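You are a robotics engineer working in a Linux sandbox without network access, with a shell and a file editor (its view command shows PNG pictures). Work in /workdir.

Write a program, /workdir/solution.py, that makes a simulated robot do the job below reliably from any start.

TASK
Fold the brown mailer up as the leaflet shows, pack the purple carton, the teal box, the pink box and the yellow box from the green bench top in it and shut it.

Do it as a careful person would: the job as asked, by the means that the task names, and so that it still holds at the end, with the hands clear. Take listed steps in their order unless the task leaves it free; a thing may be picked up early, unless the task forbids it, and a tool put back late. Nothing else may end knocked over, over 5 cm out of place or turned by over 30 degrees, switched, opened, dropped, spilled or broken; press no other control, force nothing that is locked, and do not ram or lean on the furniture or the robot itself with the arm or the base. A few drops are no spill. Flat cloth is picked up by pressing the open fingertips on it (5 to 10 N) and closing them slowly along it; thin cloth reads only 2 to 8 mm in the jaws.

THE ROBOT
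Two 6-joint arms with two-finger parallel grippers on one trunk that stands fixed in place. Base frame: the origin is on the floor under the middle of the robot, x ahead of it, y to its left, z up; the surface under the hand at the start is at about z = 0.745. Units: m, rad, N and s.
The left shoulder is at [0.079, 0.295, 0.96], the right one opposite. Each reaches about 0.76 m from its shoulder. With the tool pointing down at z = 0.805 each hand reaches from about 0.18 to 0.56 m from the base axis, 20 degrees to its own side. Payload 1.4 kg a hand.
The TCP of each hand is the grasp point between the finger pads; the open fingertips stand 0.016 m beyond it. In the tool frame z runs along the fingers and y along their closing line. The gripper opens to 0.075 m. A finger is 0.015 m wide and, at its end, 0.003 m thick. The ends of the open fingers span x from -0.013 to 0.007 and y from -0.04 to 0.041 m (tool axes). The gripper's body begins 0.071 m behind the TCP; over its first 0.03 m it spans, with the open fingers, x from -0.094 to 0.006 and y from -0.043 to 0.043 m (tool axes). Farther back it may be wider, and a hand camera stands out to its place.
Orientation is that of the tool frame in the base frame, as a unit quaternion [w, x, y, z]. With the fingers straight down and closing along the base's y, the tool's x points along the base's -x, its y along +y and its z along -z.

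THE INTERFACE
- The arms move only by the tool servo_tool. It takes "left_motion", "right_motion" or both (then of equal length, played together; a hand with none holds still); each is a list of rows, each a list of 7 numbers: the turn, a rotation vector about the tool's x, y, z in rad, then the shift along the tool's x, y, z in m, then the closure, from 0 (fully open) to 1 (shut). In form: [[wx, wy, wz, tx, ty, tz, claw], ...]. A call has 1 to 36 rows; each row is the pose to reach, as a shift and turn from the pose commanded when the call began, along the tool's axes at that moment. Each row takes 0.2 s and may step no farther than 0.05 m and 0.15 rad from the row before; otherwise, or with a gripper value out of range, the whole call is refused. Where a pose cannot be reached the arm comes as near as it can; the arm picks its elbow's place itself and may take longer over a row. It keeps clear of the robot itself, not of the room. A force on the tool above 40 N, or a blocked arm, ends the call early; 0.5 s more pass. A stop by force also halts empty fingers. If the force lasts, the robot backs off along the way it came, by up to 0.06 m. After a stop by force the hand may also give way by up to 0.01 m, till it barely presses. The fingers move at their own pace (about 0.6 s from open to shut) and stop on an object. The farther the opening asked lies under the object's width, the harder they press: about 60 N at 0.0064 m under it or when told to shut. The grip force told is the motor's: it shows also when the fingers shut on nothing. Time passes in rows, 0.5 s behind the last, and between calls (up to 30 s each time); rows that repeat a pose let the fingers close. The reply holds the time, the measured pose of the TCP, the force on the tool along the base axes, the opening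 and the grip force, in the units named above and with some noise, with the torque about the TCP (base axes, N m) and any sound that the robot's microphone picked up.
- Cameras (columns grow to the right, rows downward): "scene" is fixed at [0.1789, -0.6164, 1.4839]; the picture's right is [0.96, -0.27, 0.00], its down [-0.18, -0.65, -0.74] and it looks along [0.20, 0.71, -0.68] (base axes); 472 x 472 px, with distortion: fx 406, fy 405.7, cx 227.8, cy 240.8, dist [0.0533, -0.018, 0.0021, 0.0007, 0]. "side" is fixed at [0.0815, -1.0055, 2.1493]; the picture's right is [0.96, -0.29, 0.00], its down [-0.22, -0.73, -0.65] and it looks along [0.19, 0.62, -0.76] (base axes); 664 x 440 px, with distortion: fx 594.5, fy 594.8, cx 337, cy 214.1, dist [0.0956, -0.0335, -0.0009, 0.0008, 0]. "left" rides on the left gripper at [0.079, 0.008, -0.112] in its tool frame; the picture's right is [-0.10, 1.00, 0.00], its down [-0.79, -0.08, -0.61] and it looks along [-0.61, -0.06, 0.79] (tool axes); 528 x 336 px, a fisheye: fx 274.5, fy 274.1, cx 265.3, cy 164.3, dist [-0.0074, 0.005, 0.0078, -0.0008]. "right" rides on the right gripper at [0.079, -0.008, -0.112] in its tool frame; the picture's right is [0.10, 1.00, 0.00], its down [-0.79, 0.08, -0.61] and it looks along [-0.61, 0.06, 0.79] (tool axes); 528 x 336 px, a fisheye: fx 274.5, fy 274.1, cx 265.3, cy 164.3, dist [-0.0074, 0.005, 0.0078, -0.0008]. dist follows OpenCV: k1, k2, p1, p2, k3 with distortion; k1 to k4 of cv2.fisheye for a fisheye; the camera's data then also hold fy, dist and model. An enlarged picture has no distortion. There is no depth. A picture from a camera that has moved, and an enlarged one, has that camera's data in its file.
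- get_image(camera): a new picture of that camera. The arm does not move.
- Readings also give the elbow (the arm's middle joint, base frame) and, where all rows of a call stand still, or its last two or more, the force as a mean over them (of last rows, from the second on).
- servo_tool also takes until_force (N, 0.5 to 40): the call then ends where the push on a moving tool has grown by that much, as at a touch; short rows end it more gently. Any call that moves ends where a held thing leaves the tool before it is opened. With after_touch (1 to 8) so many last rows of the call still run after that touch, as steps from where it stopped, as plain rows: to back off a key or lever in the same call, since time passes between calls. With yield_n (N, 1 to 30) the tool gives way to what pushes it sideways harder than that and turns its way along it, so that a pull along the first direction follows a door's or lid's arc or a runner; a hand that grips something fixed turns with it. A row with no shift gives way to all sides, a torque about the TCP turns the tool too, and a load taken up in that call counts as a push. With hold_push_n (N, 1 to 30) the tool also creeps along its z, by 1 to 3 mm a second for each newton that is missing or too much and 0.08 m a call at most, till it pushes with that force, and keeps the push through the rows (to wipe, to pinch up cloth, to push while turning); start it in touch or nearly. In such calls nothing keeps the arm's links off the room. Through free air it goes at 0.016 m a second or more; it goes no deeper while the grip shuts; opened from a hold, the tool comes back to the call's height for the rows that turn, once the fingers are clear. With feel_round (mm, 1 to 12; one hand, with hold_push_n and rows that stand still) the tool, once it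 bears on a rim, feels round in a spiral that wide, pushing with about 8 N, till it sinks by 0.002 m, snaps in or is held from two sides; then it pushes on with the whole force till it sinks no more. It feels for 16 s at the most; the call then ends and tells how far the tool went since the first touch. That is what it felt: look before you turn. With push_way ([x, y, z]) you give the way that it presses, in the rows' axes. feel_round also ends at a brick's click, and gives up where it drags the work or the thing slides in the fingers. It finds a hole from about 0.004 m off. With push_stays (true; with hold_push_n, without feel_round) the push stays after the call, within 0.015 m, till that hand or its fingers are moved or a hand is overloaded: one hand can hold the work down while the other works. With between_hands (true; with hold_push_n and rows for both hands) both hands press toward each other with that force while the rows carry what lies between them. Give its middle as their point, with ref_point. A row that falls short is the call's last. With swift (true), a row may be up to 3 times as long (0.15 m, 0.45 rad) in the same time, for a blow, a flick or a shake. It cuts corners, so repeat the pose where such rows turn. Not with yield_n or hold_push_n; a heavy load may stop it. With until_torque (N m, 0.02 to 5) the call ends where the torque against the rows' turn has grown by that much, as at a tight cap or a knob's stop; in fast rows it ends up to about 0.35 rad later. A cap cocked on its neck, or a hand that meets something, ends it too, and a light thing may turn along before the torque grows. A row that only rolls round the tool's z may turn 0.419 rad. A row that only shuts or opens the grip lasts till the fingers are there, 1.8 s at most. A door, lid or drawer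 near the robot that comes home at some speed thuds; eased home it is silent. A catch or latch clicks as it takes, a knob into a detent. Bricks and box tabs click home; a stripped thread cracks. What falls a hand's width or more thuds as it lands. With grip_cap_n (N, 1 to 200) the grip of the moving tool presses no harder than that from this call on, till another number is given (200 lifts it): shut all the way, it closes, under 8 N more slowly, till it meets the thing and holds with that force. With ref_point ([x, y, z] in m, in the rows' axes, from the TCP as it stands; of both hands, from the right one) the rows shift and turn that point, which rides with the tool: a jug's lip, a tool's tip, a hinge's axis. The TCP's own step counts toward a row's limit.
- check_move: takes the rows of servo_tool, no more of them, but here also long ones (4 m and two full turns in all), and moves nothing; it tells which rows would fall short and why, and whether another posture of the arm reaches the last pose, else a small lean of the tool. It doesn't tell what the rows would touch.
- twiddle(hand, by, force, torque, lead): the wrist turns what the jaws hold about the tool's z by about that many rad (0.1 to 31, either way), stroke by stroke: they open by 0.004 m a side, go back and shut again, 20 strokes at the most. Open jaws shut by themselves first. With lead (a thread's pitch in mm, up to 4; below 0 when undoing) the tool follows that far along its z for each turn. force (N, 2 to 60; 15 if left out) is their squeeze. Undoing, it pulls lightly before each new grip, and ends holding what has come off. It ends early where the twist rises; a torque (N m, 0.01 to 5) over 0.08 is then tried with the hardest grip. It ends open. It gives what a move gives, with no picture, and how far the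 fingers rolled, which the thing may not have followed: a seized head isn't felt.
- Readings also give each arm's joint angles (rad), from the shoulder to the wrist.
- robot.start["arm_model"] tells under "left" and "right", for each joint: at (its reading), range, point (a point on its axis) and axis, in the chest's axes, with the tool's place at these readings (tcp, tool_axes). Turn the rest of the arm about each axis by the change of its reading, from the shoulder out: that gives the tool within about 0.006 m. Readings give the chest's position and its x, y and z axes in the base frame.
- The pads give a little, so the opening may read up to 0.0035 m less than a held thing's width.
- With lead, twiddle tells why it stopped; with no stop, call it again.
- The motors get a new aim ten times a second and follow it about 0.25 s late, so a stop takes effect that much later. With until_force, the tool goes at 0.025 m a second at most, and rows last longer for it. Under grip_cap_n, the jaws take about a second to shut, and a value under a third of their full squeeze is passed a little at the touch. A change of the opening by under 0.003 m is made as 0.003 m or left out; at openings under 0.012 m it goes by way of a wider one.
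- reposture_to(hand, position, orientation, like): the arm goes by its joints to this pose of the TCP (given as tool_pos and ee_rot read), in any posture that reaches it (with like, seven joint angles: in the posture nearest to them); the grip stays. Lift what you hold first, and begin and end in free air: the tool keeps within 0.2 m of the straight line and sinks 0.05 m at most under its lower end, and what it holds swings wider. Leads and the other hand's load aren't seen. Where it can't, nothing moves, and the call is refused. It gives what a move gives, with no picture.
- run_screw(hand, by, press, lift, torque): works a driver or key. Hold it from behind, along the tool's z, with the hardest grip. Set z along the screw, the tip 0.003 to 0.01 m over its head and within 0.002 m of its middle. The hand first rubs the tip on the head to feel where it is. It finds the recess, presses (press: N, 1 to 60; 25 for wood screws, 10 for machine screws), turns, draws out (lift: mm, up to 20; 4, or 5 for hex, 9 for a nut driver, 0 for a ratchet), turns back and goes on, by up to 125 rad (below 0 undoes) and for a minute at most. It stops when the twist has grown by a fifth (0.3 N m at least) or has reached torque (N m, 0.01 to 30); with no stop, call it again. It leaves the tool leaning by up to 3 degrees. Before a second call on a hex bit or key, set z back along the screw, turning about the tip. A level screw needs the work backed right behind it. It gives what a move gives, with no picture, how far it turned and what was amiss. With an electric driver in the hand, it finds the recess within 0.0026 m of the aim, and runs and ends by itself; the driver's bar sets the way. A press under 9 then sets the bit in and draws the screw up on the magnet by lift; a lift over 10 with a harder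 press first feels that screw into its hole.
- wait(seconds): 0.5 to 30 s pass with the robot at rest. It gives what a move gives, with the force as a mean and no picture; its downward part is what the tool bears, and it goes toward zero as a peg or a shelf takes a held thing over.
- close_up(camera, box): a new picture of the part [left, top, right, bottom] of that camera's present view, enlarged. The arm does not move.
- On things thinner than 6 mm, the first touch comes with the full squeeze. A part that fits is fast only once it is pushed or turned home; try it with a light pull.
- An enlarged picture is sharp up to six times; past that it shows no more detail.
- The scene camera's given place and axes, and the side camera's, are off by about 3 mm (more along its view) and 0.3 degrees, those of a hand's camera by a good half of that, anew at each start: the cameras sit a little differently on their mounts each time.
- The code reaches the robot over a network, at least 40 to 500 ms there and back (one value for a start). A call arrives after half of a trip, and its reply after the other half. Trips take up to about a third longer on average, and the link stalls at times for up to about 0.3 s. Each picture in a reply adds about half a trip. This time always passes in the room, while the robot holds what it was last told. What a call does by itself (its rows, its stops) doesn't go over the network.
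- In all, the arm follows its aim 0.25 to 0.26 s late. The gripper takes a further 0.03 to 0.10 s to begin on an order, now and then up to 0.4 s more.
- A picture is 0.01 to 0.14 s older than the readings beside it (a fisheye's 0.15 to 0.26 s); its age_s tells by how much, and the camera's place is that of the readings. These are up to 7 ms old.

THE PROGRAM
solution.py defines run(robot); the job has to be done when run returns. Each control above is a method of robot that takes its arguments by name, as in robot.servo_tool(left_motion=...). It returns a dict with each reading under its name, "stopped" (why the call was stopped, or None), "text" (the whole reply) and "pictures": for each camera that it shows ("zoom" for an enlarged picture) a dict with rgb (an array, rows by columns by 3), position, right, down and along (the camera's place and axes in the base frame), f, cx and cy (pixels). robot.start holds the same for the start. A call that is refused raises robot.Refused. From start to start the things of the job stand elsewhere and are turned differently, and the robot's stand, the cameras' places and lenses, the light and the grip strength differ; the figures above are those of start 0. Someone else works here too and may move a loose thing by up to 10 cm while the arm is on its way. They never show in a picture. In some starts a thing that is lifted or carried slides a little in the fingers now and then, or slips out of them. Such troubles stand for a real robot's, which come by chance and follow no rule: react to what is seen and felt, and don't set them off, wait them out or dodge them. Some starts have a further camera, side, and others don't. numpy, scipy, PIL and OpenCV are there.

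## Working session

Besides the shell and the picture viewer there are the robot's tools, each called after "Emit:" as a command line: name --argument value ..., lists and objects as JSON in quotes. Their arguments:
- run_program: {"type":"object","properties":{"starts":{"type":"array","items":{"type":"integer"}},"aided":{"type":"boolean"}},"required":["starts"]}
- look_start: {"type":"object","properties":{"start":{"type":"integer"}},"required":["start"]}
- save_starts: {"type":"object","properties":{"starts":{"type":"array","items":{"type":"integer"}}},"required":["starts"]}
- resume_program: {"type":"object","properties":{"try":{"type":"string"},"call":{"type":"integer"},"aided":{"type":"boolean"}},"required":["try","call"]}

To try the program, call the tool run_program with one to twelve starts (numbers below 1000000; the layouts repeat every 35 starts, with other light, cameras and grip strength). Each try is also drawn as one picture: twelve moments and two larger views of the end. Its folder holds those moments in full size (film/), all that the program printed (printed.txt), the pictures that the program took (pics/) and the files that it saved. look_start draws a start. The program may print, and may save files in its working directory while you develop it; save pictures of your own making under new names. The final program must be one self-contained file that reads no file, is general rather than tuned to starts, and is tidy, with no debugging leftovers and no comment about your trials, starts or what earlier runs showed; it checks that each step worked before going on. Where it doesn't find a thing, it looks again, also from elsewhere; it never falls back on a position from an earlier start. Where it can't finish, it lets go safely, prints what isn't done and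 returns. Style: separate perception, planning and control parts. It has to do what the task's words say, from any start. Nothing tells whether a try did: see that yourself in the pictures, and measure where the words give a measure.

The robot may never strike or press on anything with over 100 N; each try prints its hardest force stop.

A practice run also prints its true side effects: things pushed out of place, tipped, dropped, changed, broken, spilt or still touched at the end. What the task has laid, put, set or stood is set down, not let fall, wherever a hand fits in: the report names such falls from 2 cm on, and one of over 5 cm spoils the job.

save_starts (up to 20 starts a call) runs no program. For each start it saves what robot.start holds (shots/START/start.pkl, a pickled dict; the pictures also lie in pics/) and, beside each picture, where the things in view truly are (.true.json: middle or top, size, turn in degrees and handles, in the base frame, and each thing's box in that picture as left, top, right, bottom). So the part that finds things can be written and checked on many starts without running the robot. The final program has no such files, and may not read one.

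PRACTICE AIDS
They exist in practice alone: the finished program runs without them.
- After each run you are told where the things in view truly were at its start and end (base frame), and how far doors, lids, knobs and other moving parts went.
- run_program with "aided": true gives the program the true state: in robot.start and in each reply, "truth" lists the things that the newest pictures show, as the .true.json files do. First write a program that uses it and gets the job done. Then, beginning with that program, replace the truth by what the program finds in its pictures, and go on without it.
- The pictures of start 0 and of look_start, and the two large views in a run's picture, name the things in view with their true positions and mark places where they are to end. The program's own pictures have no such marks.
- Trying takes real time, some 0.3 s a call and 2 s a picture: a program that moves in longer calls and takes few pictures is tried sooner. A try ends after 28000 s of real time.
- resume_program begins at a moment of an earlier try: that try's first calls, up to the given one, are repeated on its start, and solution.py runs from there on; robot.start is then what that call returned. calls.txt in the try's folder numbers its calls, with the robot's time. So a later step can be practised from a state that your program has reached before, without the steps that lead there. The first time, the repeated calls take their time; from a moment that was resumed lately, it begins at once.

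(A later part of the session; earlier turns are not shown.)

```bash
cd /workdir; cat src/5_control.py; cat src/hook.py
```

```text
# ======================================================================================
# Control
# ======================================================================================

class Slipped(Failed):
    """What a hand carried has left it."""


class Order:
    """What is commanded to one hand in one row, and what that is meant to bring about."""

    def __init__(self, target, tcp, ordered, planned, way):
        self.target, self.tcp, self.ordered, self.planned, self.way = target, tcp, ordered, planned, way


class Hand:
    """One arm's state. Its soft joints are commanded beyond their aim, by friction and load."""

    STIFFNESS = np.array([80e3, 80e3, 80e3, 10e3, 10e3, 10e3])      # N mm / rad
    LAG_RISING = np.array([8, 23, 15, 22, 18, 20]) / 1000           # rad
    LAG_FALLING = np.array([6, 29, 20, 27, 20, 20]) / 1000

    def __init__(self, name, start):
        self.name, self.arm = name, Arm(name, start)
        self.read(start)
        self.sent, self.adrift = self.tcp, True
        self.give_up()

    def read(self, reply):
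        w, *xyz = reply[f"{self.name}_ee_rot"]
        self.tcp = pose(Rotation.from_quat([*xyz, w]).as_matrix(), np.array(reply[f"{self.name}_tool_pos"]) * 1000)
        self.joints = np.array(reply[f"{self.name}_joint angles"])[JOINTS]
        self.width = reply[f"{self.name}_grip_width"] * 1000

    def give_up(self):
        """Takes where the hand is as its aim."""
        target = Target(self.arm.true_tip(self.joints), min(self.width, WIDEST))
        self.order = Order(target, self.sent, self.joints, self.joints, np.zeros(6))

    @property
    def aim(self):
        return self.order.target

    @property
    def lag(self):
        return self.order.ordered - self.joints

    @property
    def links(self):
        return self.joints - self.arm.unread(self.lag)

    @property
    def tip(self):
        return self.arm.true_tip(self.links)

    def softness(self, way):
        """How far the tip gives for each newton along a direction."""
        torques = self.arm.torques(self.order.planned, way, np.zeros(3))
        return (1 + Arm.GIVE) * (torques ** 2 / self.STIFFNESS).sum()

    def orders(self, targets, from_reading):
        way, last, orders = self.order.way.copy(), (self.links if from_reading else self.order.planned).copy(), []
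        for target in targets:
            joints = self.arm.joints_for(target.tip)
            moving = np.abs(joints - last) > .002
            way[moving], last[moving] = np.sign(joints - last)[moving], joints[moving]
            lag = way * np.where(way > 0, self.LAG_RISING, self.LAG_FALLING)
            lag += self.arm.torques(joints, target.force, target.torque) / self.STIFFNESS
            ordered = np.clip(joints + lag + self.arm.unread(lag), self.arm.low + .02, self.arm.high - .02)
            orders.append(Order(target, self.arm.chain(ordered)[0] @ inverse(TIP), ordered, joints, way.copy()))
        return orders

    def row(self, order):
        step = inverse(self.sent) @ order.tcp
        closure = float(np.clip(1 - order.target.opening / WIDEST, 0, 1))
        return [*rotation_vector(step).tolist(), *(step[:3, 3] / 1000).tolist(), closure]


class Rig:
    """Plays paths of targets on the robot."""

    ROW_TIME, MOST_ROWS = 0.2, 36

    def __init__(self, robot):
        self.robot, self.heard, self.still = robot, "", False
        self.hands = {name: Hand(name, robot.start) for name in HANDS}

    def move(self, frame=np.eye(4), speed=150, spin=40, hold=0, grip=None, from_reading=False, carrying=False, **paths):
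        """Takes each named hand through its targets, which are given in a frame."""
        current = {name: self.hands[name].aim for name in paths}
        steps = {name: [] for name in paths}
        last = max(len(path) for path in paths.values()) - 1
        for index in range(last + 1):
            wanted = {name: path[min(index, len(path) - 1)].moved(frame) for name, path in paths.items()}
            count = 1
            for name, target in wanted.items():
                target.opening = current[name].opening if target.opening is None else target.opening
                distance, angle = apart(current[name].tip, target.tip)
                seconds = max(distance / speed, angle / spin, length(target.force - current[name].force) / 30)
                count = max(count, int(np.ceil(seconds / self.ROW_TIME - 1e-6)))
            shares = np.arange(1, count + 1) / count
            if hold and index == last and count > 2 and speed >= 130:       # eased, so that the arm does not swing
                shares = np.insert(shares, -1, 1 - .3 / count)
            for name in paths:
                steps[name] += [current[name].toward(wanted[name], share) for share in shares]
            current = wanted
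        orders = [self.hands[name].orders(steps[name], from_reading) for name in paths]
        rows = [dict(zip(paths, row)) for row in zip(*orders)]
        self.heard, self.still = "", False
        self._play(rows + rows[-1:] * hold, {} if grip is None else {"grip_cap_n": grip}, carrying)

    def settle(self, name):
        """Takes out what friction has left of a hand's error in free air."""
        for _ in range(2):
            if apart(self.hands[name].tip, self.hands[name].aim.tip)[0] > 2:
                self.move(**{name: [self.hands[name].aim]}, from_reading=True, hold=1)

    def wait(self, seconds):
        self._read(self.robot.wait(seconds=seconds))

    def _anchor(self, hand):
        """Rows are steps from the commanded pose, which a stop blurs: commands that pose outright."""
        *xyz, w = Rotation.from_matrix(hand.sent[:3, :3]).as_quat().tolist()
        try:
            reply = self.robot.reposture_to(hand=hand.name, position=(hand.sent[:3, 3] / 1000).tolist(),
                                            orientation=[w, *xyz], like=np.insert(hand.joints, 2, 0).tolist())
        except self.robot.Refused:
            return
        self._read(reply)
        hand.adrift, self.still = bool(reply["stopped"]), False

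    def come_to_rest(self):
        """Waits until the hands have stopped swinging."""
        for hand in self.hands.values():
            if hand.adrift and hand.aim.tip[2, 3] > 900:
                self._anchor(hand)
        for _ in range(0 if self.still else 3):
            before = [hand.tcp for hand in self.hands.values()]
            self.wait(.5)
            if all(apart(tcp, hand.tcp)[0] < 1 for tcp, hand in zip(before, self.hands.values())):
                break
        self.still = True

    def _read(self, reply):
        self.heard += str(reply.get("heard") or "")
        for hand in self.hands.values():
            hand.read(reply)

    def _within_limits(self, rows):
        """Puts rows in between where a step is longer than the robot allows."""
        last, result = {name: hand.sent for name, hand in self.hands.items()}, []
        for row in rows:
            count = int(np.max([np.divide(apart(last[name], row[name].tcp), (49, 8.4)) for name in row])) + 1
            result += [{name: Order(order.target, between(last[name], order.tcp, (k + 1) / count), order.ordered,
                                    order.planned, order.way) for name, order in row.items()} for k in range(count)]
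            last = {name: order.tcp for name, order in row.items()}
        return result

    def _play(self, rows, options, carrying):
        rows, jolts = self._within_limits(rows), 0
        while rows:
            batch, rows = rows[:self.MOST_ROWS], rows[self.MOST_ROWS:]
            before = {name: hand.order for name, hand in self.hands.items()}
            motions = {f"{name}_motion": [self.hands[name].row(row[name]) for row in batch] for name in batch[0]}
            reply = self.robot.servo_tool(**motions, **options)
            self._read(reply)
            for name, order in batch[-1].items():
                self.hands[name].order, self.hands[name].sent = order, order.tcp
            stop = reply["stopped"] or ""
            if not stop and "out of reach" not in reply["text"]:
                continue
            for hand in self.hands.values():
                hand.sent, hand.adrift = hand.tcp, True
                self._anchor(hand)
            # A jolt on a hand that stands still, or card that gives way in its jaws, is no reason to give up.
            found = re.search(r"row (\d+) \((\w+) hand", stop)
            done, name = (int(found[1]), found[2]) if found else (len(batch), HANDS[0])
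            lately = [row.get(name, before[name]).target.tip for row in [before, *batch][:done + 1][-4:]]
            jolts += 1
            jolted = "force" in stop and apart(lately[0], lately[-1])[0] < 6
            if jolts > 3 or not (jolted or "left the tool" in stop and not carrying):
                for hand in self.hands.values():
                    hand.give_up()
                raise Slipped(stop) if "left the tool" in stop else Failed(stop or "an arm fell short")
            idle = {name: order for name, order in before.items() if name not in batch[0]}
            rows = self._within_limits([{**row, **idle} for row in batch[min(done, len(batch)) - 1:] + rows])


class Eyes:
    """Takes pictures, and gives them the true poses of their cameras."""

    def __init__(self, rig):
        self.rig, self.robot, self.hands = rig, rig.robot, rig.hands
        pictures = self.robot.start["pictures"]
        self.lenses = {name: Lens(picture) for name, picture in pictures.items()}
        self.seats = {name: inverse(self._bearer(name)) @ camera_pose(picture) for name, picture in pictures.items()}
        self.fixed = {name: np.eye(4) for name in pictures if name not in HANDS}
        self.tints = {}

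    def _bearer(self, camera):
        return self.hands[camera].tcp @ TIP if camera in HANDS else np.eye(4)

    def _correction(self, camera):
        if camera not in HANDS:
            return self.fixed[camera]
        hand = self.hands[camera]
        return hand.tip @ hand.arm.mount(hand.arm.errors) @ inverse(self._bearer(camera))

    def _view(self, camera, picture):
        return View(picture, self._correction(camera) @ camera_pose(picture), self.tints[camera])

    def whole(self, camera):
        self.rig.come_to_rest()
        picture = self.robot.get_image(camera=camera)["pictures"][camera]
        if camera not in self.tints:
            self.tints[camera] = bench_tint(picture["rgb"])
        return self._view(camera, picture)

    def close(self, camera, points):
        """An enlarged view of some points."""
        self.rig.come_to_rest()
        lens = self.lenses[camera]
        place = self._correction(camera) @ self._bearer(camera) @ self.seats[camera]
        pixels = lens.project(carried(inverse(place), points))
        size = np.array([lens.width, lens.height])
        margin = 30 * lens.focal[0] / length(points.mean(0) - place[:3, 3])
        low = np.clip(pixels.min(0) - margin, 0, size - 60)
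        high = np.clip(pixels.max(0) + margin, low + 60, size)
        box = [int(value) for value in (*low, *high)]
        return self._view(camera, self.robot.close_up(camera=camera, box=box)["pictures"]["zoom"])


import os, pickle, sys, time, traceback, copy

def _short(k):
    k=k.replace('brown mailer ','').replace('wall top','top').replace(' wall','').replace('lid wing','wing').replace('tuck flap','tuck')
    return k
def _tiny(k): return k.replace('right ','R').replace('left ','L').replace('front ear','fe').replace('back ear','be').replace('front','f').replace('back','b')
def _f(v,d=0): return '('+' '.join(f'{x:.{d}f}' for x in v)+')'

class Spy:
    def __init__(s,robot):
        s.r,s.n,s.start,s.Refused,s.things,s.t=robot,0,robot.start,robot.Refused,{},0
        s.out=open('log.txt','w');s.take(robot.start);s.shown={};s.offset=np.eye(4);s.pics=[];s.fric=[]
    def take(s,r):
        s.t=r.get('t',s.t);s.last=r
        if r.get('truth') is not None:
            s.fresh={t['name'] for t in r['truth']}
            for t in r['truth']: s.things[t['name']]=t
    def __getattr__(s,name):
        def call(**k):
            try: r=getattr(s.r,name)(**k)
            except s.Refused as e: s.say('!! refused',name,e);raise
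            s.n+=1;s.take(r)
            if r.get('stopped') or 'out of reach' in r['text'] or r.get('heard'):
                s.say('!!' if not r.get('heard') or r.get('stopped') else '..',*[l for l in r['text'].split('\n') if not l.startswith(('t:','left_','right_','left joint','right joint','chest','stops so far'))])
            return r
        return call
    def say(s,*a): print(f'#{s.n} {s.t:.0f}s',*a,file=s.out,flush=True)
    def angles(s): return {_short(k):t['now'] for k,t in s.things.items() if 'now' in t and k.startswith('brown')}
    def true_place(s,name='brown mailer'):
        t=s.things.get(name)
        if t: return s.offset@on_bench(t['centre'][0]*1000,t['centre'][1]*1000,t['yaw']+(90 if name!='brown mailer' else 0))
    def news(s):
        out=[]
        for k,v in s.angles().items():
            if abs(v-s.shown.get(k,0))>=(1 if k in('front','back') and 85<v<95 else 2): s.shown[k]=v;out.append(f'{_tiny(k)}={v:.0f}')
        for k in ('brown mailer',*BOX_SIZES):
            t=s.things.get(k)
            if t:
                v=np.r_[np.array(t['centre'])*1000-[0,0,745],t['yaw'],t.get('tilt',0)]
                if k[0]!='b' and 'brown mailer' in s.things and s.angles().get('left inner',0)>80:
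                    m=s.things['brown mailer'];w=bench_place(inverse(on_bench(m['centre'][0]*1000,m['centre'][1]*1000,m['yaw']))@on_bench(v[0],v[1],v[3]+90))
                    if abs(w[0])<150: v[:2]=w[:2];v[3]=wrapped(w[2],90)
                if np.abs(v-s.shown.get(k,999)).max()>=3: s.shown[k]=v;out.append(('M' if k[0]=='b' else k[:2])+_f(v))
        return ' '.join(out)

def _caller():
    f=sys._getframe(2);names=[]
    while f and len(names)<2:
        if isinstance(f.f_locals.get('self'),Job) and f.f_code.co_name not in('move','until','attempt','look','pick','locate') and f.f_code.co_name[0] not in '<_': names.append(f.f_code.co_name)
        f=f.f_back
    return names[0] if names else '?'

def _slim(p): return {**{k:v for k,v in p.items() if k!='rgb'},'png':cv2.imencode('.png',p['rgb'])[1]}

def run(robot):
    spy=Spy(robot);resume=HOOK.get('resume');states={};looks=[]
    if resume:
        first,st=pickle.load(open(f'/workdir/runs/{resume[0]}/states.pkl','rb'));st=st[resume[1]];spy.start=first;spy.n=resume[1]
    first=spy.start
    job=Job(spy);rig=job.rig
    if resume:
        for h,hand in job.hands.items():
            hand.read(robot.start);e,hand.sent,(tip,op,F,M),rest=st['hands'][h];hand.arm.errors=e;hand.adrift=False;hand.order=Order(Target(tip,op,F,M),*rest)
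        for k,v in st['job'].items(): setattr(job,k,v)
        job.bench=st['bench'] and Bench(*st['bench'])
        for k,v in st['boxes'].items(): job.boxes[k].__dict__.update(v)
        job.eyes.fixed,job.eyes.tints,spy.offset=st['fixed'],st['tints'],st['offset'];spy.things={**st['things'],**spy.things}
    def save(step):
        states[spy.n]=copy.deepcopy(dict(step=step,hands={h:(x.arm.errors,x.sent,(x.aim.tip,x.aim.opening,x.aim.force,x.aim.torque),(x.order.tcp,x.order.ordered,x.order.planned,x.order.way)) for h,x in job.hands.items()},
            bench=job.bench and (job.bench.front,job.bench.back,job.bench.left),job={k:v for k,v in job.__dict__.items() if k not in('rig','hands','eyes','boxes','bench') and not callable(v)},boxes={k:b.__dict__ for k,b in job.boxes.items()},fixed=job.eyes.fixed,tints=job.eyes.tints,offset=spy.offset,things=spy.things))
    def dump():
        pickle.dump((first,states),open('states.pkl','wb'));pickle.dump(looks,open('looks.pkl','wb'));pickle.dump(spy.fric,open('fric.pkl','wb'))
    move0=rig.move
    def move(frame=np.eye(4),**k):
        try: move0(frame,**k)
        except Failed as e: spy.say('!! failed',_caller(),e);raise
        L=[];W=job.place if job.place is not None else np.eye(4)
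        for h in HANDS:
            if h in k:
                x=job.hands[h];T,A=inverse(W)@x.tip,inverse(W)@x.aim.tip;F=W[:3,:3].T@x.aim.force;r=np.degrees(rotation_vector(T@inverse(A)))
                L.append(f"{h[0]}{_f(A[:3,3])}e{_f((T-A)[:3,3])}"+(f'r{_f(r)}' if length(r)>3 else '')+(f'F{_f(F)}' if length(F)>.5 else '')+(f'w{x.width:.1f}' if abs(x.width-x.aim.opening)>1.5 else '')+('R'+_f(spy.last[h+'_wrist_force']) if length(np.array(spy.last[h+'_wrist_force']))>22 else ''))
                if length(F)<.01: spy.fric.append((h,x.order.way.copy(),x.order.ordered-x.joints,x.joints,k.get('hold',0),_caller()))
        spy.say(_caller(),*L,'|',spy.news())
    rig.move=move
    init0=View.__init__
    def init(v,picture,place,tint): init0(v,picture,place,tint);v.raw=(picture,tint)
    View.__init__=init
    def keep(kind,views,**k): looks.append(dict(kind=kind,n=spy.n,who=_caller(),views=[(_slim(v.raw[0]),v.place,v.raw[1]) for v in views],true=spy.true_place(),angles=spy.angles(),things=copy.deepcopy(spy.things),offset=spy.offset,**copy.deepcopy(k)))
    G=globals();fit0=G['fit_mailer']
    def fit(views,place,angles,unsure,*a,**k):
        t=time.process_time();out=fit0(views,place,angles,unsure,*a,**k);t=time.process_time()-t;keep('mailer',views,place=place,given=angles,unsure=unsure,out=out)
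        p,a,mis=out;T=spy.true_place();TA=spy.angles()
        if T is None:
            spy.say('LOOK',_caller(),_f(bench_place(p)),' '.join(f'{_tiny(k)}={a[k]:.0f}' for k in unsure),f'mis {mis:.3f}');return out
        d=bench_place(inverse(T)@p);bad=[k for k in unsure if k in TA and abs(a[k]-TA[k])>10];off=length(np.array(d[:2]))>6 or abs(d[2])>3.5
        spy.say('LOOK',_caller(),'d'+_f(d,1),' '.join(f'{_tiny(k)}={a[k]:.0f}/{TA.get(k,np.nan):.0f}' for k in unsure),f'mis {mis:.3f} {t:.1f}s','!! OFF' if (bad or off) and job.bench is not None else '')
        if HOOK.get('fix') and job.bench is not None and (bad or off or mis>.05): return (T if off else p),{**a,**{k:TA[k] for k in bad}},0
        return out
    G['fit_mailer']=fit
    cam0=G['fit_camera']
    def cam(view,blank,place,*a):
        out=cam0(view,blank,place,*a);keep('camera',[view],blank=blank,place=place,out=out)
        spy.say('CAM',None if out is None else _f(apart(view.place,out),1));return out
    G['fit_camera']=cam
    bench0=G['measure_bench']
    def bench(views):
        out=bench0(views);keep('bench',views);spy.say('BENCH',_f((out.front,out.back,out.left)));return out
    G['measure_bench']=bench
    cal0=job.calibrate
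    def cal():
        ok=cal0();T=spy.true_place()
        if T is not None: spy.offset=job.place@inverse(T)@spy.offset
        spy.say('CAL',ok,'' if T is None else _f(bench_place(inverse(T)@job.place),1),*[_f(x.arm.errors/Arm.ERROR_SIZES,1) for x in job.hands.values()]);return ok
    job.calibrate=cal
    acal0=Arm.calibrate
    def acal(a,S):
        m=acal0(a,S)
        if len(S)>=7: spy.say('ARM',a.side,_f(m,1))
        return m
    Arm.calibrate=acal
    loc0=job.locate
    def locate(box,views,near=None):
        was=box.place;ok=loc0(box,views,near);T=spy.true_place(box.name);keep('box',views,name=box.name,near=near,out=box.place if ok else None,mailer=job.place)
        d=None if T is None or not ok else bench_place(inverse(T)@box.place);d=d and (d[0],d[1],wrapped(d[2],180))
        off=T is not None and (not ok or length(np.array(d[:2]))>7 or abs(d[2])>8)
        spy.say('BOX',box.colour,ok,_f(bench_place(box.place)) if ok else '','d'+_f(d,1) if d else '','!! OFF' if off else '')
        if off and HOOK.get('fix') and box.name in spy.fresh: box.place=on_bench(*bench_place(T),job.ground_at(T[:3,3]));return True
        return ok
    job.locate=locate
    look0=job.look
    def look(*a,**k):
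        look0(*a,**k);save('look')
    job.look=look
    global print
    import builtins
    def print(*a,**k):
        if 'file' not in k: spy.say('!! PRINT',*a)
        builtins.print(*a,**k)
    try:
        if HOOK.get('script'): exec(HOOK['script'],dict(G,job=job,spy=spy,rig=rig));return
        steps=job.steps()[HOOK.get('first',0):HOOK.get('last',99)]
        for name,step in steps:
            save(name);dump();spy.say('== STEP',name,'|',spy.news())
            try: step()
            except (Failed,robot.Refused) as e:
                print(f'Stopped in {name}: {e}');save('failed');job.let_go();break
        else: save('end');spy.say('== END',spy.news(),{_tiny(k):round(v) for k,v in spy.angles().items()})
    except Exception:
        print(traceback.format_exc())
    finally: dump()
```

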